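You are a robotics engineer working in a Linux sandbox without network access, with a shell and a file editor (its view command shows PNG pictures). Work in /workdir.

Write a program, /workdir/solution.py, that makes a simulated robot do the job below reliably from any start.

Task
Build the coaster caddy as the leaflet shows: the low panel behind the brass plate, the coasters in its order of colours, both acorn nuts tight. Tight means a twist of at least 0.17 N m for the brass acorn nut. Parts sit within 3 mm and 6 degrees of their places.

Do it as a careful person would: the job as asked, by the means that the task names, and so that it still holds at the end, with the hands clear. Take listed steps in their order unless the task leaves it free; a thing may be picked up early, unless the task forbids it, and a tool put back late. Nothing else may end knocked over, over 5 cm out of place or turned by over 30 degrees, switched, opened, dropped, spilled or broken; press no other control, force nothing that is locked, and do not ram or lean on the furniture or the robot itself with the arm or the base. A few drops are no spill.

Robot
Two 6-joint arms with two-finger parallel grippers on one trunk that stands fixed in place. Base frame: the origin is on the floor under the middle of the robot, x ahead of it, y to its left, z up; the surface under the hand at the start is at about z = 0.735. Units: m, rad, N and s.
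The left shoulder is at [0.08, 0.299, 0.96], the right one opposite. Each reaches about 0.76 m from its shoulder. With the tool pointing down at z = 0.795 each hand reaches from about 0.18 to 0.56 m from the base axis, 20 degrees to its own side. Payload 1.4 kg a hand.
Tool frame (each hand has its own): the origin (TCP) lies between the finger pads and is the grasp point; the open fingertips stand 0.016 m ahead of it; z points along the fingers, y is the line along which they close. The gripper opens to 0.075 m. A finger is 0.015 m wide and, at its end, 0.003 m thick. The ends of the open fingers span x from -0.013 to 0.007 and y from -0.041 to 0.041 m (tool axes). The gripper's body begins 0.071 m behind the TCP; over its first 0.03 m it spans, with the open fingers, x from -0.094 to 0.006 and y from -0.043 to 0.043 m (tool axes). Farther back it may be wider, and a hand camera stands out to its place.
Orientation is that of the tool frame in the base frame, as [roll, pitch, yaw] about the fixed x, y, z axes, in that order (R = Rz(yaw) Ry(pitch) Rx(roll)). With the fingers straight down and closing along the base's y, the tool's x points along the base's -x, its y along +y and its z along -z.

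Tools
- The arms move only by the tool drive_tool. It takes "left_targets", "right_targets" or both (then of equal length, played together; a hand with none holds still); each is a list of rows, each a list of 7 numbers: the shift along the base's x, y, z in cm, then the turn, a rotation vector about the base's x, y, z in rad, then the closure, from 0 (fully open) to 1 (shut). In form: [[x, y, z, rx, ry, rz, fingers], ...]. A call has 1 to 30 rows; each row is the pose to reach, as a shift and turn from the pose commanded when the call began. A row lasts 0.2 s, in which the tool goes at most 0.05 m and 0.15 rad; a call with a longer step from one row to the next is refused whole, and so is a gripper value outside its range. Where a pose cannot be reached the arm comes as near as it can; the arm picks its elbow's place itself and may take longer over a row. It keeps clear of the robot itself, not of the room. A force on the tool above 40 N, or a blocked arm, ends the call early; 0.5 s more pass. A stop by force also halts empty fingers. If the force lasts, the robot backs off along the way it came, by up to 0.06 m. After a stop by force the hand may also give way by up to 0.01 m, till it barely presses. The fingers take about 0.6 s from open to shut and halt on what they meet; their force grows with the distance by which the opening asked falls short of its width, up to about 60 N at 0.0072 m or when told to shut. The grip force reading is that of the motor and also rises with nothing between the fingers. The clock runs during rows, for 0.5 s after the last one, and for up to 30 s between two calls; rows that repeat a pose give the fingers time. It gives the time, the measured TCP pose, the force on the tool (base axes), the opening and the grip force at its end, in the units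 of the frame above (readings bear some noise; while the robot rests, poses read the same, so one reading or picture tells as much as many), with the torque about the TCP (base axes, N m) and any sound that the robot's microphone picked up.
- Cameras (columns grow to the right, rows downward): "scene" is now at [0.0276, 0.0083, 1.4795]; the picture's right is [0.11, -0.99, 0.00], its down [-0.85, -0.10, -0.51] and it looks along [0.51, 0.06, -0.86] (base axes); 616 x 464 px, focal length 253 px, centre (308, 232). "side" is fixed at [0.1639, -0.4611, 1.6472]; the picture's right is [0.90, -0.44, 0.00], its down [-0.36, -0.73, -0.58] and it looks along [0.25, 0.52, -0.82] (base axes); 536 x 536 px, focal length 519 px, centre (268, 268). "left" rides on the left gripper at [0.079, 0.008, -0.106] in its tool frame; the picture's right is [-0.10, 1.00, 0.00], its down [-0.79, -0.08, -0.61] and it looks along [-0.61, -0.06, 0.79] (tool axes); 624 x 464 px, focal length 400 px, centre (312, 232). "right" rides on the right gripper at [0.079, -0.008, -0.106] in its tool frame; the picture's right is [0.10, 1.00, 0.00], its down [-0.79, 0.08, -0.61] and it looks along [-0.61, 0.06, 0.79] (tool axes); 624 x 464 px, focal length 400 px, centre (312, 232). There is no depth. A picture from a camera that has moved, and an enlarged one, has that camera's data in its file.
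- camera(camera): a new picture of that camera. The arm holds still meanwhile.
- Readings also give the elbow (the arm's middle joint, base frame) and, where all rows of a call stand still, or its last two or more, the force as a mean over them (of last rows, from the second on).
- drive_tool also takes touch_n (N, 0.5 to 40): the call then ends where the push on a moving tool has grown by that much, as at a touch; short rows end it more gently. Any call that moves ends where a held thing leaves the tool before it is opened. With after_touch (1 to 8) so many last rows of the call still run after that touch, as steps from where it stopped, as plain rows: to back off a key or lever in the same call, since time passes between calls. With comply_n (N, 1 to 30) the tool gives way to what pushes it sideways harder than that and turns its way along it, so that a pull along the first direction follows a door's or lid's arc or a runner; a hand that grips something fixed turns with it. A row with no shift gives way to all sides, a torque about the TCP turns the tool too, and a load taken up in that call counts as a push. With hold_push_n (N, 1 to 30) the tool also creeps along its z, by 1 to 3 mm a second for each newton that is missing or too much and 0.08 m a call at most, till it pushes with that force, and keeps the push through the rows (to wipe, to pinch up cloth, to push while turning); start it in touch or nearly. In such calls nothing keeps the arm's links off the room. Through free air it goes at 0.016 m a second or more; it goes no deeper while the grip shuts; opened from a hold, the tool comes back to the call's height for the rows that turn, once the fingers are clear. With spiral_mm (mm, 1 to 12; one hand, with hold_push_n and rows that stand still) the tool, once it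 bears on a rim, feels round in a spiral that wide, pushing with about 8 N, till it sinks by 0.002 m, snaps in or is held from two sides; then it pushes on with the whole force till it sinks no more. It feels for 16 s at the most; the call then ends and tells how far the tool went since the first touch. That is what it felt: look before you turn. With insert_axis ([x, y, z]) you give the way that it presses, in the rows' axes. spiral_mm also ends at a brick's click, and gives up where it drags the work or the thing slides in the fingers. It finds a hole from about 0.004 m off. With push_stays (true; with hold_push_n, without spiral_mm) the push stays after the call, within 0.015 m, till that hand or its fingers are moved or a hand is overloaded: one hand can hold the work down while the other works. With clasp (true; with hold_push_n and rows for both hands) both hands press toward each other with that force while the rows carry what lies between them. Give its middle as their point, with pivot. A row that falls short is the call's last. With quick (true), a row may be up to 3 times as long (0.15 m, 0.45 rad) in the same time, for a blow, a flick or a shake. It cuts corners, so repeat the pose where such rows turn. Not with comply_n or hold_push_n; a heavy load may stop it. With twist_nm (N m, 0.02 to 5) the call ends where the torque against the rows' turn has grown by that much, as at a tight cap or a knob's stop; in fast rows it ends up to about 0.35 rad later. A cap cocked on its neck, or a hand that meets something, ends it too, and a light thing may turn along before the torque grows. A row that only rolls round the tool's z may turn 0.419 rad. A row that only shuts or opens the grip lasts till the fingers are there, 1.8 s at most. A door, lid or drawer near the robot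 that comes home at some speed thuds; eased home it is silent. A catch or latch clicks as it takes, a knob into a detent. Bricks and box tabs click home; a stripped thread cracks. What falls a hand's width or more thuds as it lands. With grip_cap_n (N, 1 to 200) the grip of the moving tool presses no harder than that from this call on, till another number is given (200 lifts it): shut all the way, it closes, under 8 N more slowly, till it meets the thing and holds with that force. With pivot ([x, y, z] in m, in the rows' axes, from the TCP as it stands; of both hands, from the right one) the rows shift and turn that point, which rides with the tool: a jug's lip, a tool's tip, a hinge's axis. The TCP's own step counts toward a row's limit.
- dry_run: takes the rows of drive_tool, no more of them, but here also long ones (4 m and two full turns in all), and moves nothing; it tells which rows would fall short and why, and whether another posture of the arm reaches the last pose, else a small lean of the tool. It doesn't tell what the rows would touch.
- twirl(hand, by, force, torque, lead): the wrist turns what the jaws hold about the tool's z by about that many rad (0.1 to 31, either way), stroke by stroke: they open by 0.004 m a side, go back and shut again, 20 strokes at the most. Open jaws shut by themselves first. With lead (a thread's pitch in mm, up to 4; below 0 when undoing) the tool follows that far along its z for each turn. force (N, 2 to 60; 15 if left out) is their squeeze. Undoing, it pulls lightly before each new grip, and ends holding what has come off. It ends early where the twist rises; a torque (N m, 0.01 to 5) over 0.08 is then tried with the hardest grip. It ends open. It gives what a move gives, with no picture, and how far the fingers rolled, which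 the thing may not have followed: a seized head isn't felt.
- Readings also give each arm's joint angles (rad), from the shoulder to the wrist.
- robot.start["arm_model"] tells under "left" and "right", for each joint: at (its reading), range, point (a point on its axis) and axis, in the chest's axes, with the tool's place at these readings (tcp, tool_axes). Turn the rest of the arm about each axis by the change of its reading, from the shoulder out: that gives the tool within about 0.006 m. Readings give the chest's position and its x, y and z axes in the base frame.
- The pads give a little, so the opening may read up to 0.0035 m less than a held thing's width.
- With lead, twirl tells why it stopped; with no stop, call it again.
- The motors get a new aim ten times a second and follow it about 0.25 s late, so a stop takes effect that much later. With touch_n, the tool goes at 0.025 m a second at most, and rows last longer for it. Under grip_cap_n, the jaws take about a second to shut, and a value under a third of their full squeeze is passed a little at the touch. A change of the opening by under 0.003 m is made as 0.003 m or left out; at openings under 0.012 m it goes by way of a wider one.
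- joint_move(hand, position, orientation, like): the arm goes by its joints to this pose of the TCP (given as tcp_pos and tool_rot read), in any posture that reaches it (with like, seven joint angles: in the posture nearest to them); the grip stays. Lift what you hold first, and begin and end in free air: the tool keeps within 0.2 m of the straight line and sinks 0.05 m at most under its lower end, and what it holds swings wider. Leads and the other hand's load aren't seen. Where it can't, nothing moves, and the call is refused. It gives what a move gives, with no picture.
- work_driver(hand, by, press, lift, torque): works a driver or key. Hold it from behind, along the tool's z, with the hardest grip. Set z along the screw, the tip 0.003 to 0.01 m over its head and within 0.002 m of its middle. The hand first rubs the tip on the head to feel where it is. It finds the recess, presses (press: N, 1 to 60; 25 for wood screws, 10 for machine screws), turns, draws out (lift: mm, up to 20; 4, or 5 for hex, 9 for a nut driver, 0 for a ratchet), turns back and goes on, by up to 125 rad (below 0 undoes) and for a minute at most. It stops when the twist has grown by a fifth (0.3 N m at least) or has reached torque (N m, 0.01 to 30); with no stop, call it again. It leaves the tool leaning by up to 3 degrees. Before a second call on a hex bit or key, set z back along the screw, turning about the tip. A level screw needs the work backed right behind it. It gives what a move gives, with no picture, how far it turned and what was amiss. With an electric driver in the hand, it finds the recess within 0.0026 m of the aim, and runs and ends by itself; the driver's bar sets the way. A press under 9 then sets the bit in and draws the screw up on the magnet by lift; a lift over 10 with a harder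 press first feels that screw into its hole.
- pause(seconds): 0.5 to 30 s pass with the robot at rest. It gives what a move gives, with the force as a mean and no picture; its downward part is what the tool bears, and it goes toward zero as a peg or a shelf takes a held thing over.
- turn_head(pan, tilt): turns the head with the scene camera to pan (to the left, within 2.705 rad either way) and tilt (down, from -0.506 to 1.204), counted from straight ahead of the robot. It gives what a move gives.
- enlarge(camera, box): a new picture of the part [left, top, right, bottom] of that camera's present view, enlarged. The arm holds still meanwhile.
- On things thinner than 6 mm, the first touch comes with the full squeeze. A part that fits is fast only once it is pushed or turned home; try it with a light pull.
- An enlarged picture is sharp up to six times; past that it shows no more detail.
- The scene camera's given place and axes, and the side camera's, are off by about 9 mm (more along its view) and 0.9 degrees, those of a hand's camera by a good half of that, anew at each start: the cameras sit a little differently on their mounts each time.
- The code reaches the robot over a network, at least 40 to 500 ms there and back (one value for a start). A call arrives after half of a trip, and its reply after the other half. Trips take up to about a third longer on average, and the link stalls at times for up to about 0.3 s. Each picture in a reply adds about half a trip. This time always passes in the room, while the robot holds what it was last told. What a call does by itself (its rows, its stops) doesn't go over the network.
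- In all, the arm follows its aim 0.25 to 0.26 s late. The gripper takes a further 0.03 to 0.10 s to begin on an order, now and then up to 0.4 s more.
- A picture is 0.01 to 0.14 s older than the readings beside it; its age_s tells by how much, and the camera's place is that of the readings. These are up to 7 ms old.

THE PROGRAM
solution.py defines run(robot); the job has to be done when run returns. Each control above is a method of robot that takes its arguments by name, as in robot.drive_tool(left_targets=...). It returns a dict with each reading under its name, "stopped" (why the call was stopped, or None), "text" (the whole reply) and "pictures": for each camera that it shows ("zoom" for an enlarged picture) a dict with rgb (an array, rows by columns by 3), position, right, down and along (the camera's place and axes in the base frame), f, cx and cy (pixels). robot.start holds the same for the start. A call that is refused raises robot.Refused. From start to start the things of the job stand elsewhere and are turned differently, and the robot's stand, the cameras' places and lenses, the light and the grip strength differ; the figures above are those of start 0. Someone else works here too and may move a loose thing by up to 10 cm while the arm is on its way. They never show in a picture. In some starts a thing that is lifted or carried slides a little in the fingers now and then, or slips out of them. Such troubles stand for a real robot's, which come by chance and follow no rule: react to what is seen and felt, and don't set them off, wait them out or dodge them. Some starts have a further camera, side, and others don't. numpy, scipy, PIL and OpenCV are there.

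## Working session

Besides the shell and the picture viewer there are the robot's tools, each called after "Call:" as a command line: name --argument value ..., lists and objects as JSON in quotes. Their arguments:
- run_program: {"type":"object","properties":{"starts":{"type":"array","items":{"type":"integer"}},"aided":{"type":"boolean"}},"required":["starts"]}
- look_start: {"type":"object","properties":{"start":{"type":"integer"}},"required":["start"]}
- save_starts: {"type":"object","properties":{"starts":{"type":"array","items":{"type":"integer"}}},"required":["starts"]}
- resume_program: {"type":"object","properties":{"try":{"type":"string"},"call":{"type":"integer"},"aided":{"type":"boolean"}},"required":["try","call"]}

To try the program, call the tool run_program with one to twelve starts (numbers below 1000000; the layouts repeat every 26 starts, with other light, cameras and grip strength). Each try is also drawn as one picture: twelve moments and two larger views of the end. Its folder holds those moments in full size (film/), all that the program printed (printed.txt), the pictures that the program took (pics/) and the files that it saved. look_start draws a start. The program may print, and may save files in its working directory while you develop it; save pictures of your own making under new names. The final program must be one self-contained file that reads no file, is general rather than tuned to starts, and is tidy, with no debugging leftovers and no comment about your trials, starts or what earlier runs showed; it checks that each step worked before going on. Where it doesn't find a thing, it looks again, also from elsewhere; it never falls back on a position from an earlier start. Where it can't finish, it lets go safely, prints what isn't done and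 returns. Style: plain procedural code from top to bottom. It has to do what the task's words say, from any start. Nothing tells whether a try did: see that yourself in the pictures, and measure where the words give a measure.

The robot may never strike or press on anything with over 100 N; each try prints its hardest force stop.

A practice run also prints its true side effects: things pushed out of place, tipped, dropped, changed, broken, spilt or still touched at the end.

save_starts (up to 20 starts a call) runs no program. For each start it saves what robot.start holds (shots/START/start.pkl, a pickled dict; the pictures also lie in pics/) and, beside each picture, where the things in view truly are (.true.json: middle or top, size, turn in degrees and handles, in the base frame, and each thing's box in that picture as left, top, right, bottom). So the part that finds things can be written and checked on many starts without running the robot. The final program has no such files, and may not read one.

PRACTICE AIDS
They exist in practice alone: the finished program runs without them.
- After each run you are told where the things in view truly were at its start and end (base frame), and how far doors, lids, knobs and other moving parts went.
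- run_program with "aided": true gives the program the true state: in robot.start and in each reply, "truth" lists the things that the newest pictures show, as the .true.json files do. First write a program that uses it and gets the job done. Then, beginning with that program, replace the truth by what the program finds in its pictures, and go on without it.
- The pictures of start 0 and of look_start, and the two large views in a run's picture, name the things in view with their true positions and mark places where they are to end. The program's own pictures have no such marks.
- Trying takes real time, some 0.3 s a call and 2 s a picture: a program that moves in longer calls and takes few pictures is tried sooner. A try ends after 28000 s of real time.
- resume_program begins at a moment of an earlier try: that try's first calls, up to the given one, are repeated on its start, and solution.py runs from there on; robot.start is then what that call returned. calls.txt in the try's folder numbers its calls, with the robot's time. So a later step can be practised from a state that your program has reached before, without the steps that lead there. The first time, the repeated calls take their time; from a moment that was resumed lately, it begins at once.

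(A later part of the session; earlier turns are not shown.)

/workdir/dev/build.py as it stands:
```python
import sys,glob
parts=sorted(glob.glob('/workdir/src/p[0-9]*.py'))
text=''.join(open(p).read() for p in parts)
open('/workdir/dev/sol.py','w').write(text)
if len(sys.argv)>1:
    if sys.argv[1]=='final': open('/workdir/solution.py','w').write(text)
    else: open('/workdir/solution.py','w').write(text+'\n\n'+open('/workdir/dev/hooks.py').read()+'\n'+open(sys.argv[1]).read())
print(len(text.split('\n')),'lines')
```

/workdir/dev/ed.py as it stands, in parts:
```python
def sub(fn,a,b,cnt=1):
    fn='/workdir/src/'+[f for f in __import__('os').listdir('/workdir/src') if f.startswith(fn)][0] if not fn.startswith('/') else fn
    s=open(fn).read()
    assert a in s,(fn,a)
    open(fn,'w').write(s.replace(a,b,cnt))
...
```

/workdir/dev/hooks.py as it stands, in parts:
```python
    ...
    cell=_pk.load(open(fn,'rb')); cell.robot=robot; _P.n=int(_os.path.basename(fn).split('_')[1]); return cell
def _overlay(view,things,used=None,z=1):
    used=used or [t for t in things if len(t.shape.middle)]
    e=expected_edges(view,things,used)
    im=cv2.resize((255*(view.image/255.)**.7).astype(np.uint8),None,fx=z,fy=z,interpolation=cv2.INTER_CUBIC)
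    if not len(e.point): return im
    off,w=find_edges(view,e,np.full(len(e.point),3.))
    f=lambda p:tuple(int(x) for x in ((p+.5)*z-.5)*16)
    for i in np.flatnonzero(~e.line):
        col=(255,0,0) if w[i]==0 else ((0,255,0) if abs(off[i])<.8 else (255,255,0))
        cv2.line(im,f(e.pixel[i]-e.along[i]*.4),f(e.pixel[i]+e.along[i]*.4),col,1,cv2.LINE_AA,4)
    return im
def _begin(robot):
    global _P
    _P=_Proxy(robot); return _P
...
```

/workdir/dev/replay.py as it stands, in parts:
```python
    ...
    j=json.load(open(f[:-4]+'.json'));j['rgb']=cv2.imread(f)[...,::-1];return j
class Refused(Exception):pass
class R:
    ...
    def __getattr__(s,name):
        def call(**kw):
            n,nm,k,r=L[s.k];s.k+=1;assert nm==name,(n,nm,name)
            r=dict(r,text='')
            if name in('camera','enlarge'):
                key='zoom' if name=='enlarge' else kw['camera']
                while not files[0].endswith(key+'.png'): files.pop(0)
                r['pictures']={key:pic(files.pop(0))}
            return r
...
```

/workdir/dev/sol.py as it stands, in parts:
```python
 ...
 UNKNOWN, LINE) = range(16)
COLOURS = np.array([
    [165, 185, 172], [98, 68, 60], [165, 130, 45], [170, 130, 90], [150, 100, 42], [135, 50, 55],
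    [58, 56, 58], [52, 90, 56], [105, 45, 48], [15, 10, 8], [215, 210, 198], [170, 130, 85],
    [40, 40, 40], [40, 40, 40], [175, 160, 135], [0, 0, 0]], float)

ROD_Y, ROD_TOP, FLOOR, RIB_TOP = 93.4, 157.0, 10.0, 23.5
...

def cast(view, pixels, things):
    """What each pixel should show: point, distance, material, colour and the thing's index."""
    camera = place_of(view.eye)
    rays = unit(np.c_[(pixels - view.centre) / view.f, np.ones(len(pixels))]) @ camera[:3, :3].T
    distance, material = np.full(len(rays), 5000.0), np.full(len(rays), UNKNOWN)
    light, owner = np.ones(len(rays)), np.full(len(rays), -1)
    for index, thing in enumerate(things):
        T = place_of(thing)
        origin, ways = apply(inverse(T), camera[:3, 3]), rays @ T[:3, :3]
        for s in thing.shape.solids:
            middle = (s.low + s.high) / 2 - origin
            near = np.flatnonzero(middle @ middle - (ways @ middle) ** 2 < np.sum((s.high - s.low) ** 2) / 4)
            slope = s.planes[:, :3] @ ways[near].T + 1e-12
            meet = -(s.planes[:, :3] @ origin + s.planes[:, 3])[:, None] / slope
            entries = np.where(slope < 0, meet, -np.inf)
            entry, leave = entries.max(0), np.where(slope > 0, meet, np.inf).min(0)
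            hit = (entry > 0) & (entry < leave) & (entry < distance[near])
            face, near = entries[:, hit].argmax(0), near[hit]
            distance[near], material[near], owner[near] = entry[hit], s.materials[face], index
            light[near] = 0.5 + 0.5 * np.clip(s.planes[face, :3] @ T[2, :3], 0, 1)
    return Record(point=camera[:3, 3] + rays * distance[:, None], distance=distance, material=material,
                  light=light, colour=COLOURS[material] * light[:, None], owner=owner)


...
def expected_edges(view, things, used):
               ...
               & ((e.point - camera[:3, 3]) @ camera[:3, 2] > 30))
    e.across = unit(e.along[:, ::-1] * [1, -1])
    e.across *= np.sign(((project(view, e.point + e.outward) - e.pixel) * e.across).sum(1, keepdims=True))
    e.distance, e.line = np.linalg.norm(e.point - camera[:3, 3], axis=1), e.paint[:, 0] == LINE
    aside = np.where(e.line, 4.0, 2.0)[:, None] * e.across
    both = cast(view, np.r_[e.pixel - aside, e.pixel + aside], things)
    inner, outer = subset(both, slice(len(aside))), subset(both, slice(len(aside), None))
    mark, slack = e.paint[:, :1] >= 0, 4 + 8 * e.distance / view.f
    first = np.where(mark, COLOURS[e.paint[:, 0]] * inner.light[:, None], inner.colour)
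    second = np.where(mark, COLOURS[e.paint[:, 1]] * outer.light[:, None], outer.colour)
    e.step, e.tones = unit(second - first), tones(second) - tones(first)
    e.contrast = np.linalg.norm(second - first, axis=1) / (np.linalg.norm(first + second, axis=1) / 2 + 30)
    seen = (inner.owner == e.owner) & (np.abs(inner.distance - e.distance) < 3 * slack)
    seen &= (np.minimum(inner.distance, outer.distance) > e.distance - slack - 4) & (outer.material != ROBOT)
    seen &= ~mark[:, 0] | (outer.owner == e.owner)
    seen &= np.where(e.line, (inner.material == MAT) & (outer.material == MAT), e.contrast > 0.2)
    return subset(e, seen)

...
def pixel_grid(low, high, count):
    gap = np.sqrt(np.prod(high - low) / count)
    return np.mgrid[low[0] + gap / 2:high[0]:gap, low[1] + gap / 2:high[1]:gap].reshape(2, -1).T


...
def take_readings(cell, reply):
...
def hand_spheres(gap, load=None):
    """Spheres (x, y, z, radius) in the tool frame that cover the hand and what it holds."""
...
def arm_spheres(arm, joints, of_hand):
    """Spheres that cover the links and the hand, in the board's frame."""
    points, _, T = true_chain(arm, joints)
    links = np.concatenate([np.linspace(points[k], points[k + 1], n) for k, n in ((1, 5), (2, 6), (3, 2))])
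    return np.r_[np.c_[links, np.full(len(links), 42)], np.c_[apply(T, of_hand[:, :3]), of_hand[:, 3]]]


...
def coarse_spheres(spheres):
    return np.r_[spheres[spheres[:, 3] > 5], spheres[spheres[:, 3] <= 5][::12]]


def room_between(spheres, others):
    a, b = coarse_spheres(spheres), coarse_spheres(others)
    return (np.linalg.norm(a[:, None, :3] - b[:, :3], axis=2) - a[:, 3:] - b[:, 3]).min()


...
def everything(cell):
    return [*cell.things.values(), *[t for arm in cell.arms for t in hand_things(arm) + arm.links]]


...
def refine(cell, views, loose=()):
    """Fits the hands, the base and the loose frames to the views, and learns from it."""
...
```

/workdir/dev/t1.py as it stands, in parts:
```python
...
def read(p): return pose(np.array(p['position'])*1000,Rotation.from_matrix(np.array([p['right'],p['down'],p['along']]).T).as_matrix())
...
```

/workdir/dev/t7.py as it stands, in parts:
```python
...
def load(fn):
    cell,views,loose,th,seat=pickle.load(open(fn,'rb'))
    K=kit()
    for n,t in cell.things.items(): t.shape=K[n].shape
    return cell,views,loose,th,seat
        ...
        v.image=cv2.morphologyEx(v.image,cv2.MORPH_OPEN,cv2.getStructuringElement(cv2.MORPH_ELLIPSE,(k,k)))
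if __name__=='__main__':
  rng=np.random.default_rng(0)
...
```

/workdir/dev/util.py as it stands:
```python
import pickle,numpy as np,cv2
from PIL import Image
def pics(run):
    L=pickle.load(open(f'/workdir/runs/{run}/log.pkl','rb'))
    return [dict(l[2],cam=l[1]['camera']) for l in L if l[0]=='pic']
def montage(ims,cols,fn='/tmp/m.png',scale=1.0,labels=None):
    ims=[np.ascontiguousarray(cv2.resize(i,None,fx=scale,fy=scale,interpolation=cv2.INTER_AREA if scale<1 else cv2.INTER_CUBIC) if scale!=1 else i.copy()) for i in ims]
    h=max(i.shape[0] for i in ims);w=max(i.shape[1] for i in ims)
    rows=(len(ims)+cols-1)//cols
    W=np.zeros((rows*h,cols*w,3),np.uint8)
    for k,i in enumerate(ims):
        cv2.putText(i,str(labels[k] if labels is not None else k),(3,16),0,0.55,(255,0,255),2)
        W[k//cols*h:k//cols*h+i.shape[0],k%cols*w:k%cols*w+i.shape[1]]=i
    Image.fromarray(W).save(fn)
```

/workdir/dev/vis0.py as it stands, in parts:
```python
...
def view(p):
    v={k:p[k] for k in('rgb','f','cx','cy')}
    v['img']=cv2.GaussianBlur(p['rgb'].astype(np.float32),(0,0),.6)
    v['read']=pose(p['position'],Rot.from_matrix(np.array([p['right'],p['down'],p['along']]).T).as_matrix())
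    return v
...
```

```bash
cd /workdir/runs; cat > /workdir/dev/tr.sh <<'E'
#!/bin/bash
# tr.sh RUN FROM TO [width]
awk -v a=$2 -v b=$3 '{ if (match($0,/^\[[0-9]+\]/)) n=substr($0,2,RLENGTH-2)+0; else if (match($0,/^  #[0-9]+/)) n=substr($0,4,RLENGTH-3)+0; if (n>=a && n<=b) print }' /workdir/runs/$1/trace.txt | sed -E "s/\{'grip_cap_n': 200\}//; s/  +/ /g; s/\[ /[/g" | cut -c1-${4:-170}
E
chmod +x /workdir/dev/tr.sh; /workdir/dev/tr.sh 015_start17 194 222 | grep -v "err"
```

```text
[194] look board:95/0.98 base:323/0.81 low panel:96/0.53 rel [0.66 -0.14 -0.52 -0.26 0.04 -0.03] base [-0.3 -0.22 0.01]
[194] INSERT low panel True [0.66 -0.14 -0.52 -0.26 0.04 -0.03]
[194] FITTED low panel 0.85
[194] PLAN first black coaster l at [-20. 0. 81.] yaw -0 pitch 55 goal [-0. -13. 10.] 0 cost 0.98 room 7.9 drop 0
 #195 t396.4 l29 F[1.2, -0.7, -0.4] Mz0.02 gap 15.9 0.0 
[197] look board:106/0.78 base:111/0.49 first black coaster:58/0.66 rel base [-0.75 -0.28 0.13]
 #198 t399.0 l3 F[-0.4, 0.8, 1.3] Mz-0.01 gap 15.9 0.0 
 #199 t400.8 l6 F[1.1, -1.0, 0.3] Mz-0.01 gap 15.9 0.1 
 #200 t402.2 l3 F[1.0, 0.0, 1.1] Mz0.0 gap 5.1 53.3 
 #201 t404.9 l11 F[0.2, 0.5, -1.7] Mz0.01 gap 5.0 53.3 
[201] TAKE first black coaster True
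 #202 t409.1 l16 F[0.1, 2.2, -1.0] Mz0.0 gap 5.0 53.2 
[204] look board:12/1.00 base:187/0.67 first black coaster:21/0.57 rel [-2.08 -0.95 113.07 -0.38 0.1 -0.04] base [-0.4 0.12 -0. ] grip [1.05 -0.09 -0.97 -0. 0.73 -0.06]
 #205 t414.0 l13 F[-0.6, 0.5, -0.4] Mz-0.02 gap 5.0 53.5 
[205] -> rel [0.27 -1.31 19.86 -0.15 0.12 -0.05]
[207] look board:42/0.76 base:211/0.62 first black coaster:21/0.52 rel [-1.5 -1.75 19.91 -0.08 0.24 -0.14] base [-0.13 0.08 -0.03] grip [1.52 -0.04 -1.48 -0.01 0.86 -0.02
[207] SNAP left grip [0.09 -0.01 -11.98 0.06 -10.64 -0.08]
[207] look board:42/0.76 base:213/0.62 first black coaster:25/0.76 rel [5.91 -1.91 32.27 -0.23 -10.97 -0.17] base [-0.18 0.05 -0.04] grip [0.2 0.03 -11.93 0.11 -10.33 -0.
 #208 t417.5 l6 F[-4.0, 1.0, 1.7] Mz0.03 gap 5.0 53.1 
[208] -> rel [2.01 0.1 18.92 0.23 -0.7 0.17]
 #209 t419.1 l5 F[-7.2, 0.1, 10.6] Mz0.01 gap 5.0 52.8 
[209] -> rel [2.97 1.38 14.48 0.31 -0.88 0.39]
[211] look board:18/0.61 base:295/0.75 first black coaster:25/0.72 rel [0.68 -0.12 15.18 0.34 -0.58 0.08] base [1.35 -0.03 0.13] grip [0.47 0.02 -11.91 0.07 -9.81 -0.08]
 #212 t421.4 l2 F[-2.0, -1.7, 0.2] Mz0.0 gap 5.0 52.7 
[212] -> rel [0.65 -1.43 17.86 -0.23 -0.08 -0.24]
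 #213 t422.4 l2 F[-0.8, -1.2, 2.7] Mz0.0 gap 5.0 53.1 
[213] -> rel [0.53 -1.3 17.44 -0.23 -0.08 -0.24]
 #214 t424.0 l5 F[-5.7, -0.1, 10.2] Mz-0.04 gap 5.0 52.9 
[214] -> rel [1.67 2.08 14.43 0.33 -0.79 0.34]
[216] look board:15/0.60 base:295/0.78 first black coaster:26/0.73 rel [-0.01 -0.15 14.59 0.28 -0.64 0.07] base [1.53 -0.06 0.16] grip [0.66 -0. -11.84 0.06 -9.55 -0.08]
 #217 t426.2 l2 F[-0.7, -1.4, -1.3] Mz-0.04 gap 5.0 52.6 
[217] -> rel [-1.23 -1.62 17.84 -0.5 0.26 -0.18]
 #218 t427.4 l2 F[-3.6, 1.6, -0.1] Mz-0.07 gap 5.0 52.7 
[218] -> rel [-1.08 -1.26 17.16 -0.38 0.38 0.07]
 #219 t429.0 l5 F[-6.8, -0.5, 8.4] Mz-0.05 gap 5.0 52.7 
[219] -> rel [0.73 1.23 14.71 -0.16 -0.35 0.33]
[221] look board:18/0.44 base:297/0.78 first black coaster:26/0.62 rel [-1.08 -0.03 14.32 -0.17 0.01 0.18] base [2.31 0.26 0.22] grip [0.77 0.03 -11.61 0.07 -9.1 -0.08]
 #222 t431.4 l2 F[-0.8, -0.6, -3.0] Mz-0.04 gap 5.0 53.2 
[222] -> rel [-1.66 -0.46 18.01 -0.1 0.39 0.12]
```

```bash
cd /workdir/runs; /workdir/dev/tr.sh 015_start24 283 301 | grep -v "err"; echo; /workdir/dev/tr.sh 015_start4 566 580 | grep -v "err"; grep -h "out of reach" 015_start*/trace.txt | sed -E 's/.*\[.(left|right) hand out of reach/\1/' | sed -E 's/[0-9.]+/N/g' | sort | uniq -c
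```

```text
[283] look board:194/0.76 base:0/0.00 first burgundy coaster:44/0.59 rel base [-0.49 -0.09 0.07]
 #284 t563.6 r3 F[-1.0, -0.7, 0.3] Mz0.02 gap 15.0 0.1 
 #285 t565.3 r5 F[-0.4, -0.3, 1.1] Mz0.0 gap 15.0 0.1 
 #286 t566.3 r2 F[-0.3, 0.5, -0.4] Mz0.0 gap 15.0 0.0 
 #287 t567.7 r3 F[-0.7, -1.5, 0.3] Mz-0.03 gap 5.0 50.1 
 #288 t570.6 r11 F[-0.5, -1.5, -0.8] Mz-0.02 gap 5.0 49.7 
[288] TAKE first burgundy coaster True
 #289 t574.9 r17 F[1.0, 1.2, -0.4] Mz0.0 gap 5.0 50.2 
[291] look board:50/0.94 base:190/0.50 first burgundy coaster:48/0.81 rel [-0.37 0.24 110.21 -0.02 0.27 0.03] base [-0.29 -0.28 -0.06] grip [-0.21 -0.01 -0.7 -0.01 0.35 -
 #292 t579.8 r13 F[-0.3, 0.5, 0.3] Mz-0.01 gap 5.0 50.4 
[292] -> rel [-0.58 -0.25 22.12 -0.05 0.14 -0. ]
[294] look board:104/0.66 base:172/0.44 first burgundy coaster:28/0.46 rel [-5.77 0.19 20.99 0.03 2.78 0.01] base [-0.25 -0.26 -0.03] grip [0.92 -0.09 -1.9 0.08 3.02 -0.0
 #295 t582.9 r4 F[0.1, 0.0, 0.6] Mz-0.02 gap 5.0 50.1 
[295] -> rel [-0.5 0.36 15.23 0.18 0.26 0.24]
 #296 t584.3 r4 F[0.6, 0.4, 0.7] Mz0.06 gap 5.0 50.2 
[296] -> rel [-0.23 0.39 7.41 0.14 -0.08 0.09]
[296] ENTER True
 #297 t585.3 r2 F[-0.3, -0.9, 1.2] Mz0.0 gap 5.0 49.8 
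[297] -> rel [-0.21 0.18 0.73 -0.2 -0.27 0.09]
 #298 t586.8 r3 F[-0.8, -0.5, 0.0] Mz0.02 gap 13.0 0.1 
 #299 t588.4 r5 F[0.5, 0.0, -2.6] Mz0.01 gap 13.0 0.0 
[301] look board:45/0.98 base:167/0.40 first burgundy coaster:92/0.66 rel [2.31 0.21 0.81 0.07 0.5 0.1 ] base [-0.12 -0.31 0.01]
[301] INSERT first burgundy coaster True [2.31 0.21 0.81 0.07 0.5 0.1 ]
[301] PLAN first burgundy coaster r at [-30. 0. 81.] yaw -0 pitch 45 goal [-0. -65. 10.] 0 cost 2.30 room 3.7 drop 0

[566] look board:266/0.89 base:158/0.65 second burgundy coaster:77/0.84 rel [0.01 -0.51 0.11 -0.22 0.08 -0.26] base [-9.85 5.44 4.81]
[566] INSERT second burgundy coaster True [0.01 -0.51 0.11 -0.22 0.08 -0.26]
[566] FITTED second burgundy coaster 0.52
[566] PLAN handle r at [0. 0. 14.] yaw -90 pitch -25 goal [-10. 6. 135.] 5 cost 0.50 room 8.0 drop 0
 #567 t1049.1 r30 F[2.1, -0.1, -0.3] Mz-0.01 gap 35.0 0.0 
 #568 t1050.9 r6 F[-0.4, 0.8, 0.7] Mz0.01 gap 35.0 0.1 
[570] look board:212/0.81 base:39/0.69 handle:218/0.54 rel base [-9.53 5.53 4.53]
 #571 t1054.0 r3 F[-0.8, 0.7, 1.1] Mz0.0 gap 35.0 0.0 
 #572 t1055.5 r4 F[-0.8, -0.2, 0.4] Mz0.03 gap 35.0 0.1 
 #573 t1056.9 r3 F[-0.3, 0.0, 0.3] Mz-0.02 gap 25.2 56.1 
 #574 t1058.9 r10 F[-0.2, -0.1, -1.0] Mz0.03 gap 0.0 42.5 stopped in row 8 (right hand): the held thing left the tool; the commanded pose is now the measured one ['stoppe
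 #575 t1060.5 pause {'seconds': 1} F[1.3, -0.2, 0.0] Mz-0.02 gap 0.0 43.1 
 #576 t1062.2 r5 F[-1.8, -0.1, -1.1] Mz0.02 gap 0.0 42.9 
 #577 t1069.4 l30 F[0.9, 0.4, 0.1] Mz0.02 gap 12.9 0.0 
 #578 t1071.3 l6 F[0.1, -0.8, -1.4] Mz0.02 gap 12.9 0.1 
 #579 t1076.4 r22 F[1.2, -0.6, 0.3] Mz-0.02 gap 0.0 43.5 
[580] look board:202/0.90 base:66/0.62 rel base [-9.79 5.53 4.67]
[580] LOOK_FOR handle True [-87. -210.03 10. 0.09 -0.06 -7.67] None
[580] PLAN handle r at [0. 0. 14.] yaw -90 pitch -15 goal [-10. 6. 135.] 5 cost 0.54 room 8.0 drop 0
     40 left, approached as far as the arm can: row N (row N: the arm would meet the other arm; short by N m and N rad)']
      8 right, approached as far as the arm can: row N (row N: the arm would meet the other arm; short by N m and N rad)']
```

```bash
cd /workdir/dev; export OMP_NUM_THREADS=1; ls /workdir/runs/015_start0 | grep -v -E "^o_|^state" ; df -h /tmp | tail -1; rm -rf /tmp/looks/*; sed -i "s/r=dict(r,text='')/r=dict(r,text=TXT.get(n,''))/; s/^class Refused(Exception):pass/import re\nTXT={int(m.group(1)):m.group(2) for m in re.finditer(r'^  #(\\\\d+) (.*)\$',open(D+'\/trace.txt').read(),re.M)}\nclass Refused(Exception):pass/" replay.py; grep -n TXT replay.py; time (for s in 0 2 4; do python3 replay.py 015_start$s; done > /tmp/r1.txt 2>&1 & for s in 17 24 5; do python3 replay.py 015_start$s; done > /tmp/r2.txt 2>&1; wait); cat /tmp/r1.txt /tmp/r2.txt; du -sh /tmp/looks/*
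```

```text
calls.txt
film
film.png
log.pkl
pics
printed.txt
solution.py
start.pkl
trace.txt
/dev/vda        252G  4.8G   77G   6% /
9:TXT={int(m.group(1)):m.group(2) for m in re.finditer(r'^  #(\d+) (.*)$',open(D+'/trace.txt').read(),re.M)}
16:            r=dict(r,text=TXT.get(n,''))
Still running in the background as job /tmp/bash_jobs.1000/49209182834f (pid 4537).
```

```bash
cat /tmp/bash_jobs.1000/49209182834f/stdout | tail -20; ls /tmp/looks/015_start0 | head -5; ls /tmp/looks/*/l*.pkl | wc -l; cat /workdir/dev/t11.py | head -40
```

```text
9:TXT={int(m.group(1)):m.group(2) for m in re.finditer(r'^  #(\d+) (.*)$',open(D+'/trace.txt').read(),re.M)}
16:            r=dict(r,text=TXT.get(n,''))
Stopped: no hand can take the left nut to its place.
Not done: left nut
Stopped: no hand can take the right nut to its place.
Not done: right nut, left nut
Stopped: the left nut is nowhere to be seen standing on the board.
Not done: left nut
Stopped: the left nut could neither be fitted nor put down.
Not done: left nut
Stopped: the right nut could neither be fitted nor put down.
Not done: right nut, left nut
Stopped: the right nut did not go into its place.
Not done: right nut, left nut
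1.1G	/tmp/looks/015_start0
1.3G	/tmp/looks/015_start17
971M	/tmp/looks/015_start2
902M	/tmp/looks/015_start24
1.7G	/tmp/looks/015_start4
1.3G	/tmp/looks/015_start5
l0035.pkl
l0036.pkl
l0037.pkl
l0038.pkl
l0041.pkl
538
from sol import *
import pickle,glob,sys,time
np.set_printoptions(precision=1,suppress=True,linewidth=200)
def deg(d): return np.asarray(d)*np.repeat([1,180/np.pi],3)
rng=np.random.default_rng(1)
def go(fn,kick):
    cell,views,loose,thing,seat=pickle.load(open(fn,'rb'))
    arm=next((a for a in cell.arms if a.load),None)
    if arm: frame,steps,doubt,name=arm.grip,SLIDES,IN_HAND,arm.load.name
    elif loose[0][0].parent is None: frame=loose[0][0];steps,doubt=leeway(frame);name=frame.name
    else: return None
    frame.pose=frame.pose@motion(kick[0 if arm else 1])
    f=refine(cell,views,[(frame,doubt)]);sn=snap(cell,views,frame,steps,doubt,f)
    if sn: f=refine(cell,views,[(frame,doubt)])
    return frame.pose,f.share[name],sn,name,bool(arm),len(views)
for fn in sorted(glob.glob(f'/tmp/looks/{sys.argv[1]}/l0*.pkl')):
    a=go(fn,np.zeros((2,6)))
    if a is None: continue
    kick=[np.r_[rng.normal(0,4),0,rng.normal(0,4),0,rng.normal(0,.1),0],np.r_[rng.normal(0,4,2),0,0,0,rng.normal(0,.03)]]
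    b=go(fn,kick)
    if a[2] or apart(a[0],b[0])>1: print(fn[-8:-4],a[3][:16].ljust(16),a[4:],'FALSE' if a[2] else '',f'{a[1]:.2f}','kick',deg(kick[1-a[4]])[[0,1,2,4,5]],int(b[2]),f'{b[1]:.2f}',deg(between(a[0],b[0])))
```

```bash
cd /workdir/dev; export OMP_NUM_THREADS=1; cat > c1.py <<'E'
from sol import *
import pickle,glob,sys,collections
out=[]
for run in sys.argv[2:]:
    for fn in sorted(glob.glob(f'/tmp/looks/{run}/l0*.pkl'))[::2]:
        cell,views,loose,thing,seat=pickle.load(open(fn,'rb'))
        f=refine(cell,views,loose)
        things=everything(cell)
        for v in views:
            px=pixel_grid(np.ones(2)*4,v.size-5,6000)
            hs=[cast(v,px+d,things) for d in ((0,0),(2,2),(-2,-2),(2,-2),(-2,2))]
            h=hs[0];ok=np.all([(x.owner==h.owner)&(x.material==h.material)&(np.abs(x.light-h.light)<.2) for x in hs],0)
            col=v.image[px[:,1].astype(int),px[:,0].astype(int)]
            for o in np.unique(h.owner):
                name=things[o].name if o>=0 else 'none'
                if o>=0 and f.count.get(name,0)>10 and f.share[name]<.4 and 'finger' not in name: continue
                for m in np.unique(h.material[h.owner==o]):
                    for lo,hi in((0,.6),(.6,.9),(.9,1.1)):
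                        s=ok&(h.owner==o)&(h.material==m)&(h.light>=lo)&(h.light<hi)
                        if s.sum()>=3: out.append((run,v.eye.name,name,int(m),lo,int(s.sum()),np.median(col[s],0)))
pickle.dump(out,open(sys.argv[1],'wb'))
E
(python3 c1.py /tmp/c1.pkl 015_start0 015_start2 015_start4 & python3 c1.py /tmp/c2.pkl 015_start17 015_start24 015_start5; wait)
cat > c2.py <<'E'
import pickle,numpy as np,collections
np.set_printoptions(precision=0,suppress=True,linewidth=200)
o=pickle.load(open('/tmp/c1.pkl','rb'))+pickle.load(open('/tmp/c2.pkl','rb'))
names='MAT WALNUT BRASS PINE TAN RED BLACK GREEN WINE HOLE PAPER TABLE FINGER ROBOT UNKNOWN LINE'.split()
mat=collections.defaultdict(list)
for run,eye,name,m,lo,n,c in o:
    if m==0 and lo==.9 and n>50: mat[run,eye].append(c)
for k,v in mat.items(): print(k,np.median(v,0),np.percentile(np.array(v)[:,1],[10,90]))
mat={k:np.median(v,0) for k,v in mat.items()}
g=collections.defaultdict(list)
for run,eye,name,m,lo,n,c in o:
    kind=name.split()[-1] if 'finger' not in name and 'link' not in name else name.split()[1]
    g[names[m],kind,lo].append(c/mat[run,eye]*(165,185,172))
for k in sorted(g):
    v=np.array(g[k])
    if len(v)>5: print(k,len(v),np.median(v,0),'g10/90',np.percentile(v[:,1],[10,90]))
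E
python3 c2.py
```

```text
('015_start0', 'head') [126. 141. 134.] [134. 155.]
('015_start0', 'right eye') [140. 151. 139.] [141. 163.]
('015_start0', 'left eye') [155. 168. 158.] [152. 186.]
('015_start2', 'head') [127. 143. 134.] [125. 156.]
('015_start2', 'right eye') [146. 154. 143.] [140. 165.]
('015_start2', 'left eye') [160. 172. 158.] [157. 191.]
('015_start4', 'head') [132. 135. 110.] [117. 147.]
('015_start4', 'right eye') [144. 149. 129.] [141. 165.]
('015_start4', 'left eye') [181. 183. 153.] [158. 199.]
('015_start17', 'head') [136. 140. 116.] [120. 153.]
('015_start17', 'right eye') [146. 145. 120.] [135. 162.]
('015_start17', 'left eye') [142. 146. 126.] [115. 159.]
('015_start24', 'head') [130. 135. 119.] [119. 146.]
('015_start24', 'right eye') [150. 156. 140.] [142. 165.]
('015_start24', 'left eye') [150. 154. 139.] [138. 166.]
('015_start5', 'head') [162. 163. 140.] [146. 174.]
('015_start5', 'right eye') [152. 156. 136.] [144. 175.]
('015_start5', 'left eye') [202. 207. 180.] [188. 230.]
('BLACK', 'coaster', 0) 543 [30. 24. 14.] g10/90 [ 6. 56.]
('BLACK', 'coaster', 0.6) 146 [43. 42. 40.] g10/90 [28. 55.]
('BLACK', 'coaster', 0.9) 346 [55. 53. 50.] g10/90 [31. 71.]
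('BRASS', 'base', 0) 333 [101.  83.  30.] g10/90 [ 56. 108.]
('BRASS', 'nut', 0) 141 [106.  86.  31.] g10/90 [ 68. 104.]
('BRASS', 'nut', 0.6) 139 [113.  87.  29.] g10/90 [ 70. 109.]
('BRASS', 'nut', 0.9) 105 [125.  92.  33.] g10/90 [ 50. 128.]
('FINGER', 'finger', 0) 1185 [36. 35. 29.] g10/90 [27. 46.]
('FINGER', 'finger', 0.6) 247 [100. 101.  97.] g10/90 [ 53. 148.]
('FINGER', 'finger', 0.9) 57 [61. 63. 59.] g10/90 [19. 93.]
('GREEN', 'coaster', 0) 404 [33. 37. 19.] g10/90 [18. 65.]
('GREEN', 'coaster', 0.6) 82 [50. 75. 51.] g10/90 [42. 88.]
('GREEN', 'coaster', 0.9) 223 [65. 92. 67.] g10/90 [ 54. 110.]
('MAT', 'board', 0) 31 [92. 74. 48.] g10/90 [68. 90.]
('MAT', 'board', 0.9) 577 [165. 185. 172.] g10/90 [166. 203.]
('PAPER', 'board', 0.9) 148 [194. 199. 183.] g10/90 [148. 221.]
('PINE', 'board', 0) 573 [97. 80. 50.] g10/90 [68. 91.]
('PINE', 'board', 0.9) 351 [195. 154. 104.] g10/90 [103. 173.]
('RED', 'handle', 0) 126 [73. 36. 29.] g10/90 [30. 48.]
('RED', 'handle', 0.9) 213 [111.  59.  53.] g10/90 [47. 70.]
('ROBOT', 'camera', 0) 212 [115. 109.  86.] g10/90 [ 29. 197.]
('ROBOT', 'camera', 0.6) 184 [61. 57. 52.] g10/90 [ 33. 194.]
('ROBOT', 'camera', 0.9) 98 [70. 61. 47.] g10/90 [ 35. 167.]
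('ROBOT', 'hand', 0) 690 [36. 35. 30.] g10/90 [26. 53.]
('ROBOT', 'hand', 0.6) 308 [54. 54. 52.] g10/90 [41. 82.]
('ROBOT', 'hand', 0.9) 125 [49. 49. 47.] g10/90 [39. 83.]
('ROBOT', 'link', 0) 557 [54. 53. 50.] g10/90 [ 38. 138.]
('ROBOT', 'link', 0.6) 299 [83. 78. 74.] g10/90 [ 43. 177.]
('ROBOT', 'link', 0.9) 100 [236. 243. 242.] g10/90 [ 43. 276.]
('TABLE', 'board', 0) 11 [157. 130.  93.] g10/90 [118. 136.]
('TABLE', 'board', 0.9) 576 [165. 135.  93.] g10/90 [106. 150.]
('TAN', 'end', 0) 105 [112.  78.  34.] g10/90 [67. 89.]
('TAN', 'panel', 0) 427 [94. 67. 27.] g10/90 [24. 92.]
('UNKNOWN', 'none', 0.9) 459 [153. 138. 110.] g10/90 [ 80. 173.]
('WALNUT', 'base', 0) 258 [38. 32. 25.] g10/90 [ 8. 41.]
('WALNUT', 'base', 0.9) 367 [58. 47. 41.] g10/90 [29. 75.]
('WALNUT', 'end', 0) 799 [52. 39. 27.] g10/90 [20. 52.]
('WALNUT', 'end', 0.6) 583 [71. 54. 41.] g10/90 [42. 64.]
('WALNUT', 'end', 0.9) 540 [82. 66. 55.] g10/90 [45. 86.]
('WALNUT', 'handle', 0) 166 [50. 38. 29.] g10/90 [32. 51.]
('WALNUT', 'handle', 0.9) 266 [75. 62. 52.] g10/90 [45. 81.]
('WINE', 'coaster', 0) 388 [47. 23. 13.] g10/90 [ 7. 48.]
('WINE', 'coaster', 0.6) 54 [87. 42. 38.] g10/90 [23. 54.]
('WINE', 'coaster', 0.9) 183 [96. 52. 47.] g10/90 [27. 69.]
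('WINE', 'panel', 0) 36 [40. 23. 15.] g10/90 [20. 29.]
('WINE', 'panel', 0.9) 297 [73. 48. 41.] g10/90 [29. 67.]
```

```bash
cd /workdir/dev; cat ed.py; cp -r /workdir/src /workdir/old/src_b; cp sol.py sol_b.py; python3 - <<'E'
from ed import *
sub('p1','''COLOURS = np.array([
    [165, 185, 172], [98, 68, 60], [165, 130, 45], [170, 130, 90], [150, 100, 42], [135, 50, 55],
    [58, 56, 58], [52, 90, 56], [105, 45, 48], [15, 10, 8], [215, 210, 198], [170, 130, 85],
    [40, 40, 40], [40, 40, 40], [175, 160, 135], [0, 0, 0]], float)
''','''TOP_COLOURS = np.array([
    [165, 185, 172], [72, 58, 49], [125, 95, 33], [195, 154, 104], [150, 105, 48], [111, 59, 53],
    [55, 53, 50], [65, 92, 67], [90, 51, 45], [15, 10, 8], [194, 199, 183], [165, 135, 93],
    [50, 50, 47], [50, 50, 47], [153, 138, 110], [0, 0, 0]], float)
SIDE_COLOURS = np.array([
    [92, 74, 48], [48, 37, 27], [105, 85, 30], [97, 80, 50], [100, 70, 29], [73, 36, 29],
    [30, 26, 18], [33, 40, 21], [46, 23, 14], [15, 10, 8], [194, 199, 183], [157, 130, 93],
    [36, 35, 29], [36, 35, 29], [153, 138, 110], [0, 0, 0]], float)
''')
sub('p2','''def cast(view''','''def colour_of(material, light):
    return SIDE_COLOURS[material] + (TOP_COLOURS - SIDE_COLOURS)[material] * light[:, None]


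def cast(view''')
sub('p2','light[near] = 0.5 + 0.5 * np.clip(','light[near] = np.clip(')
sub('p2','colour=COLOURS[material] * light[:, None]','colour=colour_of(material, light)')
sub('p2','COLOURS[e.paint[:, 0]] * inner.light[:, None]','colour_of(e.paint[:, 0], inner.light)')
sub('p2','COLOURS[e.paint[:, 1]] * outer.light[:, None]','colour_of(e.paint[:, 1], outer.light)')
E
python3 build.py
cat > c3.py <<'E'
import importlib,sys
m=importlib.import_module(sys.argv[1]);globals().update(vars(m))
import pickle,glob,sys,collections
g=collections.defaultdict(list)
for run in ['015_start0','015_start2','015_start4','015_start17','015_start24','015_start5']:
    for fn in sorted(glob.glob(f'/tmp/looks/{run}/l0*.pkl'))[::3]:
        if run=='015_start4' and fn[-8:-4]>'0770': continue
        cell,views,loose,thing,seat=pickle.load(open(fn,'rb'))
        f=refine(cell,views,loose)
        for t in cell.things.values():
            st='held' if t.parent and 'grip' in t.parent.name else 'loose' if any(t is x for x,_ in loose) else 'rest'
            if f.count[t.name]>5: g[t.name.split()[-1],st].append((f.count[t.name],f.share[t.name]))
for k in sorted(g):
    v=np.array(g[k]);print(k,len(v),'n %.0f good %.0f share %.2f p10 %.2f'%(v[:,0].mean(),(v[:,0]*v[:,1]).mean(),v[:,1].mean(),np.percentile(v[:,1],10)))
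E
export OMP_NUM_THREADS=1; (python3 c3.py sol_b > /tmp/o1 & python3 c3.py sol > /tmp/o2; wait); paste /tmp/o1 <(cut -d')' -f2 /tmp/o2)
```

```text
def sub(fn,a,b,cnt=1):
    fn='/workdir/src/'+[f for f in __import__('os').listdir('/workdir/src') if f.startswith(fn)][0] if not fn.startswith('/') else fn
    s=open(fn).read()
    assert a in s,(fn,a)
    open(fn,'w').write(s.replace(a,b,cnt))
def fun(fn,name,new):
    """replace the top-level function name by new text"""
    import re
    fn='/workdir/src/'+[f for f in __import__('os').listdir('/workdir/src') if f.startswith(fn)][0]
    s=open(fn).read()
    m=re.search(r'^def '+name+r'\(.*?(?=^\S(?<!\))|\Z)',s[:],re.S|re.M)
    i=s.index('def '+name+'(') if s.startswith('def '+name+'(') else s.index('\ndef '+name+'(')+1
    m=re.compile(r'\n\n\n(?=\S)').search(s,i)
    j=m.start()+1 if m else len(s)
    new=new.strip('\n')
    open(fn,'w').write(s[:i]+new+'\n'+s[j:] if new else s[:i-2]+s[j:])
1749 lines
('base', 'rest') 159 n 214 good 154 share 0.67 p10 0.38	 159 n 209 good 149 share 0.66 p10 0.34
('board', 'rest') 177 n 216 good 185 share 0.87 p10 0.75	 177 n 215 good 189 share 0.88 p10 0.79
('coaster', 'held') 36 n 101 good 80 share 0.74 p10 0.57	 36 n 96 good 77 share 0.77 p10 0.63
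('coaster', 'loose') 22 n 95 good 71 share 0.71 p10 0.62	 22 n 94 good 68 share 0.69 p10 0.50
('coaster', 'rest') 552 n 74 good 51 share 0.65 p10 0.32	 548 n 72 good 49 share 0.66 p10 0.35
('end', 'held') 18 n 173 good 126 share 0.72 p10 0.64	 18 n 155 good 118 share 0.76 p10 0.68
('end', 'loose') 41 n 126 good 101 share 0.79 p10 0.70	 41 n 106 good 86 share 0.81 p10 0.69
('end', 'rest') 228 n 106 good 77 share 0.71 p10 0.46	 217 n 92 good 68 share 0.71 p10 0.40
('handle', 'held') 5 n 241 good 158 share 0.63 p10 0.54	 5 n 241 good 162 share 0.65 p10 0.56
('handle', 'loose') 3 n 249 good 164 share 0.65 p10 0.57	 3 n 245 good 168 share 0.68 p10 0.59
('handle', 'rest') 109 n 112 good 84 share 0.76 p10 0.61	 109 n 112 good 85 share 0.77 p10 0.60
('nut', 'held') 20 n 66 good 43 share 0.64 p10 0.42	 20 n 66 good 49 share 0.74 p10 0.52
('nut', 'loose') 23 n 41 good 22 share 0.51 p10 0.34	 23 n 43 good 34 share 0.81 p10 0.75
('nut', 'rest') 83 n 27 good 26 share 0.95 p10 0.83	 83 n 27 good 26 share 0.95 p10 0.84
('panel', 'held') 15 n 149 good 108 share 0.73 p10 0.61	 15 n 110 good 90 share 0.82 p10 0.72
('panel', 'loose') 9 n 172 good 115 share 0.67 p10 0.47	 9 n 112 good 98 share 0.88 p10 0.81
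('panel', 'rest') 201 n 71 good 39 share 0.57 p10 0.30	 198 n 46 good 32 share 0.68 p10 0.24
```

```bash
cd /workdir/dev; export OMP_NUM_THREADS=1; cat > ov.py <<'E'
"""ov.py out z RUN:N[:view[:x0,y0,x1,y1]] ... : overlays after a fit with the current code"""
from sol import *
import pickle,sys
src=open('/workdir/dev/hooks.py').read();exec(src[src.index('def _overlay'):src.index('def _begin')])
from util import montage
np.set_printoptions(precision=2,suppress=True,linewidth=200)
def load(run,n): return pickle.load(open(f'/tmp/looks/{run if "_" in run else "015_start"+run}/l{int(n):04d}.pkl','rb'))
if __name__=='__main__':
    cols=int(sys.argv[1]);z=float(sys.argv[2]);ims=[];lab=[]
    for a in sys.argv[3:]:
        p=a.split(':');cell,views,loose,thing,seat=load(p[0],p[1])
        f=refine(cell,views,loose)
        print(a,{k:(f.count[k],round(float(f.share[k]),2)) for k in cell.things if f.count[k] and (k=='base' or any(t.name==k for t,_ in loose) or any(x.load and x.load.name==k for x in cell.arms))})
        for k in (map(int,p[2]) if len(p)>2 else range(len(views))):
            im=_overlay(views[k],everything(cell),z=z)
            if len(p)>3:
                x0,y0,x1,y1=[int(int(x)*z) for x in p[3].split(',')];im=im[y0:y1,x0:x1]
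            ims.append(im);lab.append(f'{p[0]}:{p[1]}:{k}')
    montage(ims,cols,'/tmp/a.png',1,lab)
E
python3 ov.py 3 1.05 2:391 4:279 4:340
```

```text
2:391 {'base': (141, 0.51), 'right nut': (69, 0.91)}
4:279 {'base': (106, 0.71), 'first black coaster': (33, 0.36)}
4:340 {'base': (13, 0.69), 'first green coaster': (38, 0.45)}
```

View /tmp/a.png

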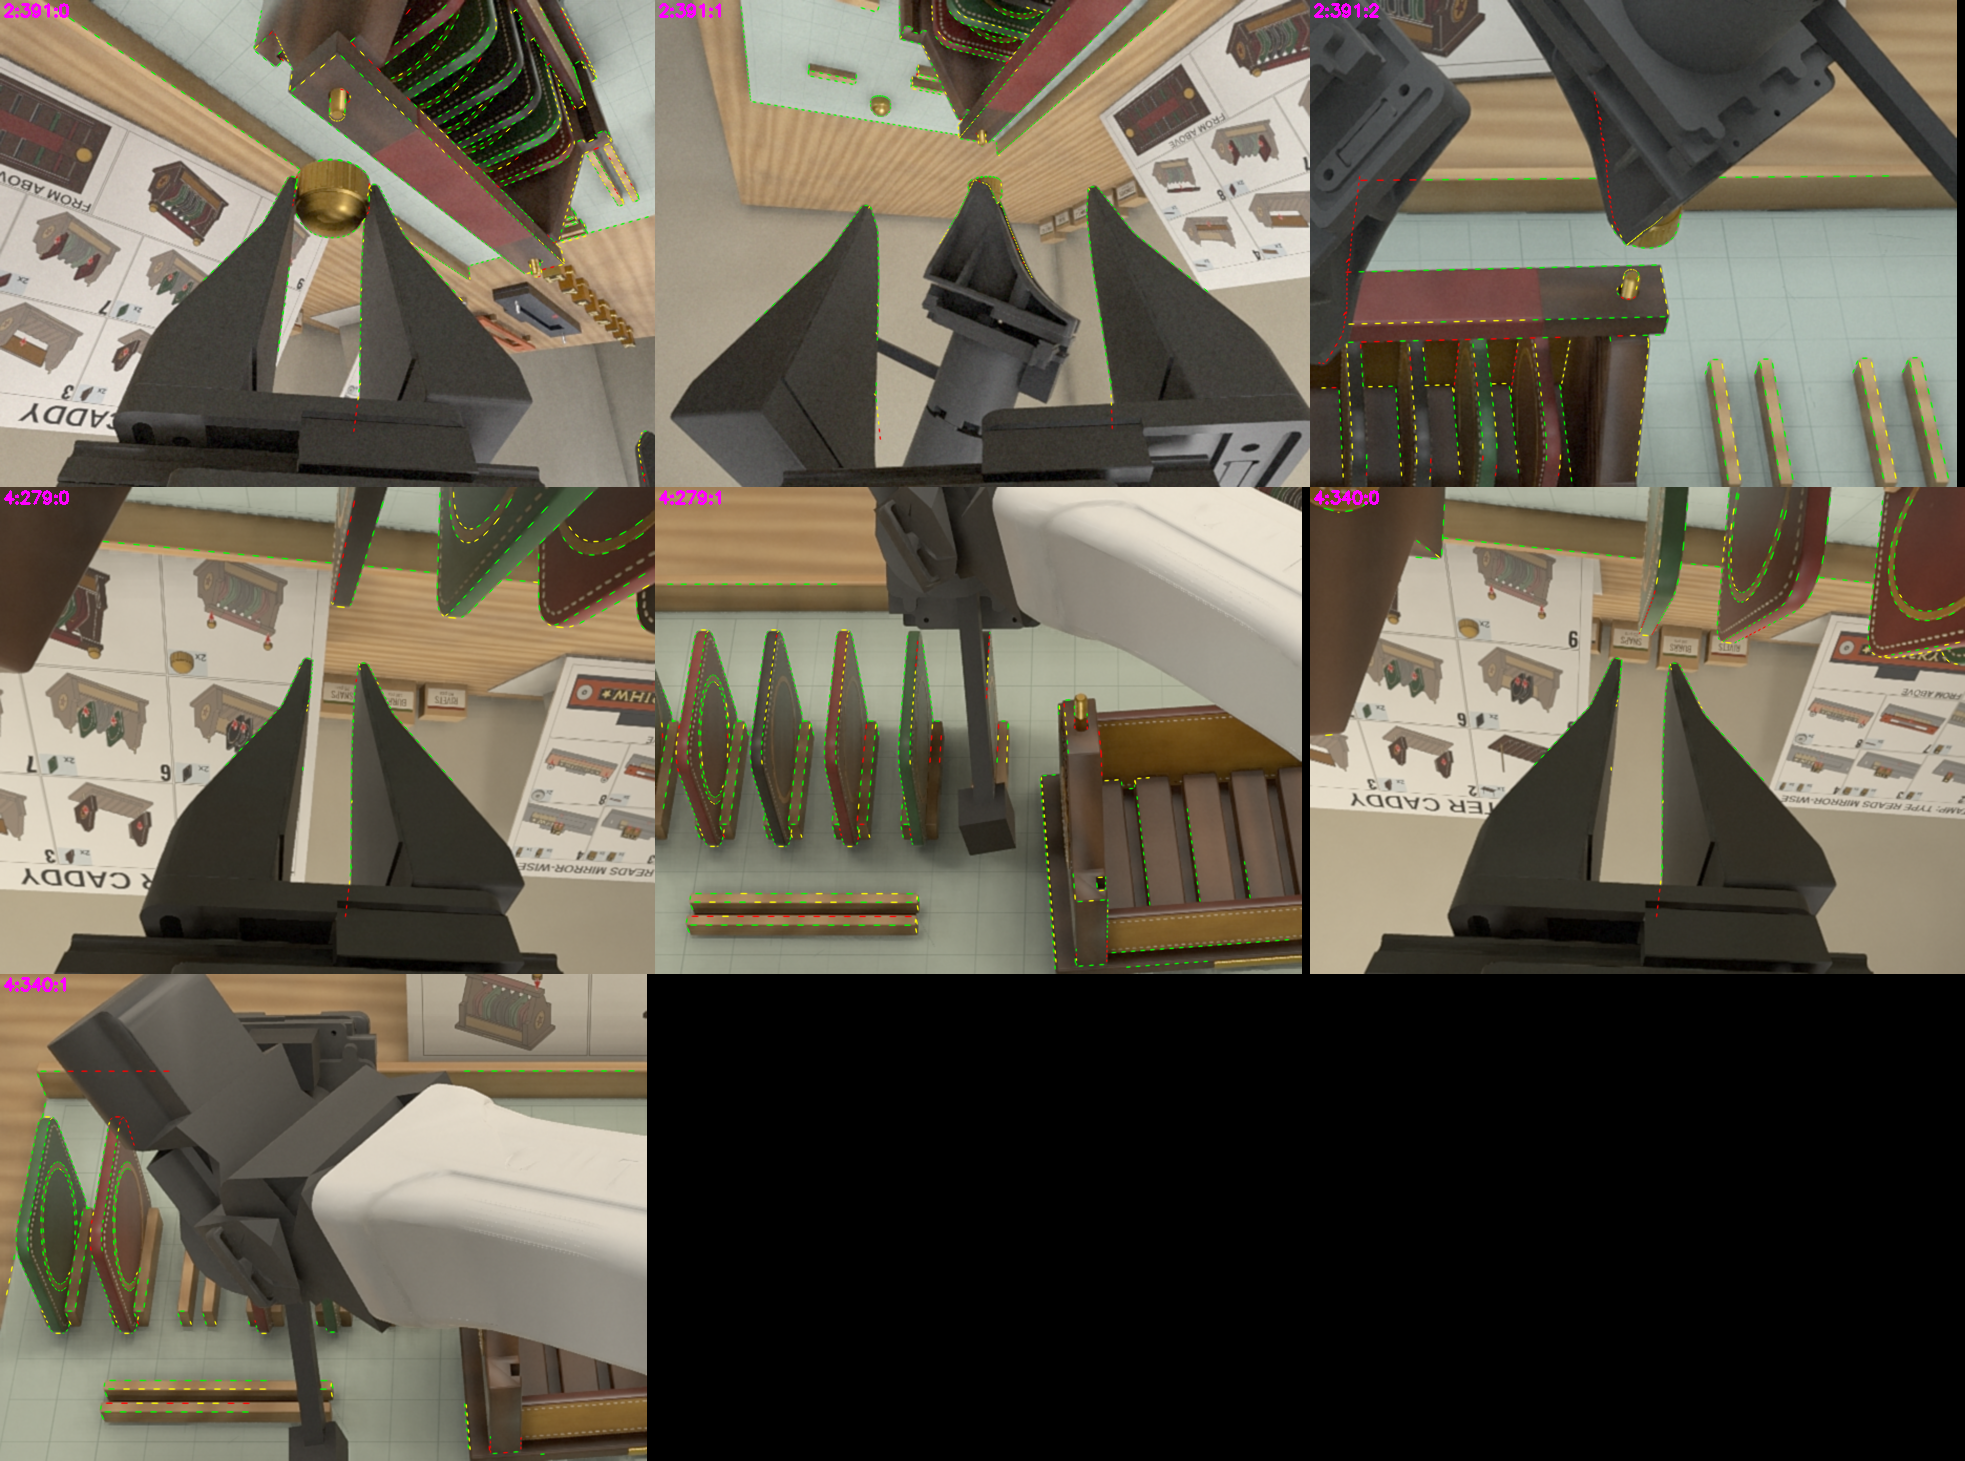

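```bash
cd /workdir/dev; export OMP_NUM_THREADS=1; cat > a1.py <<'E'
from sol import *
import pickle,re,glob,copy
np.set_printoptions(precision=2,suppress=True,linewidth=200)
for run in ['015_start0','015_start2','015_start4','015_start17','015_start24','015_start5']:
    D='/workdir/runs/'+run
    L=pickle.load(open(D+'/log.pkl','rb'));T=open(D+'/trace.txt').read()
    hit={int(m.group(1)) for m in re.finditer(r'^  #(\d+) .*other arm;',T,re.M)}
    cell=pickle.load(open(sorted(glob.glob(D+'/state*'))[-1],'rb'))
    rows=[]
    for n,name,kw,r in L:
        if name!='drive_tool' or n<33: continue
        take_readings(cell,r)
        S=[arm_spheres(a,a.joints,hand_spheres(a.gap)) for a in cell.arms];true=room_between(*S)
        B=[copy.copy(a) for a in cell.arms]
        for a in B: a.errors=a.errors*0
        S=[coarse_spheres(arm_spheres(a,a.joints,hand_spheres(a.gap))) for a in B]
        d=np.linalg.norm(S[0][:,None,:3]-S[1][:,:3],axis=2)-S[0][:,3:]-S[1][:,3];i,j=np.unravel_index(d.argmin(),d.shape)
        rows.append((d.min(),true,n,n in hit,i,j))
    print(run,'hits',[(round(a),round(b),n,i,j) for a,b,n,h,i,j in rows if h][:4])
    print('   least free',[(round(a),round(b),n,i,j) for a,b,n,h,i,j in sorted(rows) if not h][:40:5])
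E
python3 a1.py | sed 's/np.int64//g'; grep -n "other arm;" /workdir/runs/015_start{0,2,17,24,5}/trace.txt | cut -c1-200 | head -4
```

```text
015_start0 hits []
   least free [(25, 24, 409, (50), (32)), (27, 27, 419, (50), (32)), (28, 27, 444, (50), (32)), (29, 28, 448, (50), (32)), (30, 29, 453, (50), (32)), (32, 30, 459, (50), (32)), (45, 58, 170, (13), (58)), (54, 66, 179, (13), (52))]
015_start2 hits []
   least free [(38, 49, 129, (16), (36)), (59, 64, 213, (52), (28)), (61, 67, 219, (52), (28)), (65, 64, 185, (58), (16)), (69, 73, 265, (12), (46)), (70, 75, 311, (13), (16)), (71, 74, 188, (52), (16)), (72, 66, 371, (46), (32))]
015_start4 hits [(67, 68, 357, (12), (46)), (68, 70, 362, (12), (46)), (68, 69, 364, (12), (46)), (68, 70, 369, (12), (46))]
   least free [(36, 35, 683, (50), (32)), (36, 35, 703, (50), (32)), (37, 36, 693, (50), (32)), (37, 36, 709, (50), (32)), (38, 37, 714, (50), (32)), (38, 38, 664, (50), (32)), (40, 39, 689, (50), (32)), (53, 58, 792, (52), (16))]
015_start17 hits []
   least free [(40, 42, 509, (50), (32)), (42, 44, 538, (50), (32)), (43, 45, 528, (50), (32)), (43, 45, 548, (50), (32)), (44, 47, 573, (50), (32)), (44, 47, 559, (50), (32)), (54, 66, 149, (13), (24)), (72, 69, 131, (16), (36))]
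015_start24 hits []
   least free [(48, 59, 138, (16), (36)), (63, 80, 132, (16), (36)), (66, 76, 59, (58), (12)), (69, 71, 52, (58), (28)), (73, 89, 65, (50), (12)), (78, 97, 335, (13), (46)), (84, 98, 112, (21), (36)), (89, 108, 341, (13), (46))]
015_start5 hits [(56, 53, 445, (50), (12)), (32, 25, 562, (53), (10)), (32, 25, 563, (53), (10)), (32, 25, 564, (53), (10))]
   least free [(33, 26, 561, (50), (10)), (60, 61, 261, (12), (46)), (63, 63, 311, (12), (46)), (64, 64, 192, (58), (16)), (64, 64, 314, (12), (46)), (66, 66, 250, (25), (16)), (68, 66, 254, (12), (16)), (71, 71, 300, (25), (16))]
/workdir/runs/015_start5/trace.txt:552:  #445 t944.7 r17  F[-1.4, -0.6, 1.3] Mz-0.04 gap 34.3 0.2  ['right hand out of reach, approached as far as the arm can: row 10 (row 10: the arm would meet the o
/workdir/runs/015_start5/trace.txt:706:  #562 t1232.8 r4  F[-0.3, 0.9, -1.0] Mz-0.02 gap 31.9 0.1  ['right hand out of reach, approached as far as the arm can: row 3 (row 3: the arm would meet the oth
/workdir/runs/015_start5/trace.txt:710:  #563 t1235.2 l27  F[-0.6, 0.8, 0.3] Mz0.0 gap 74.7 0.0  ['left hand out of reach, approached as far as the arm can: row 2 (row 2: the arm would meet the other 
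/workdir/runs/015_start5/trace.txt:713:  #564 t1236.7 l27  F[-1.0, 0.8, 0.3] Mz0.02 gap 74.7 0.1  ['left hand out of reach, approached as far as the arm can: row 2 (row 2: the arm would meet the other
```

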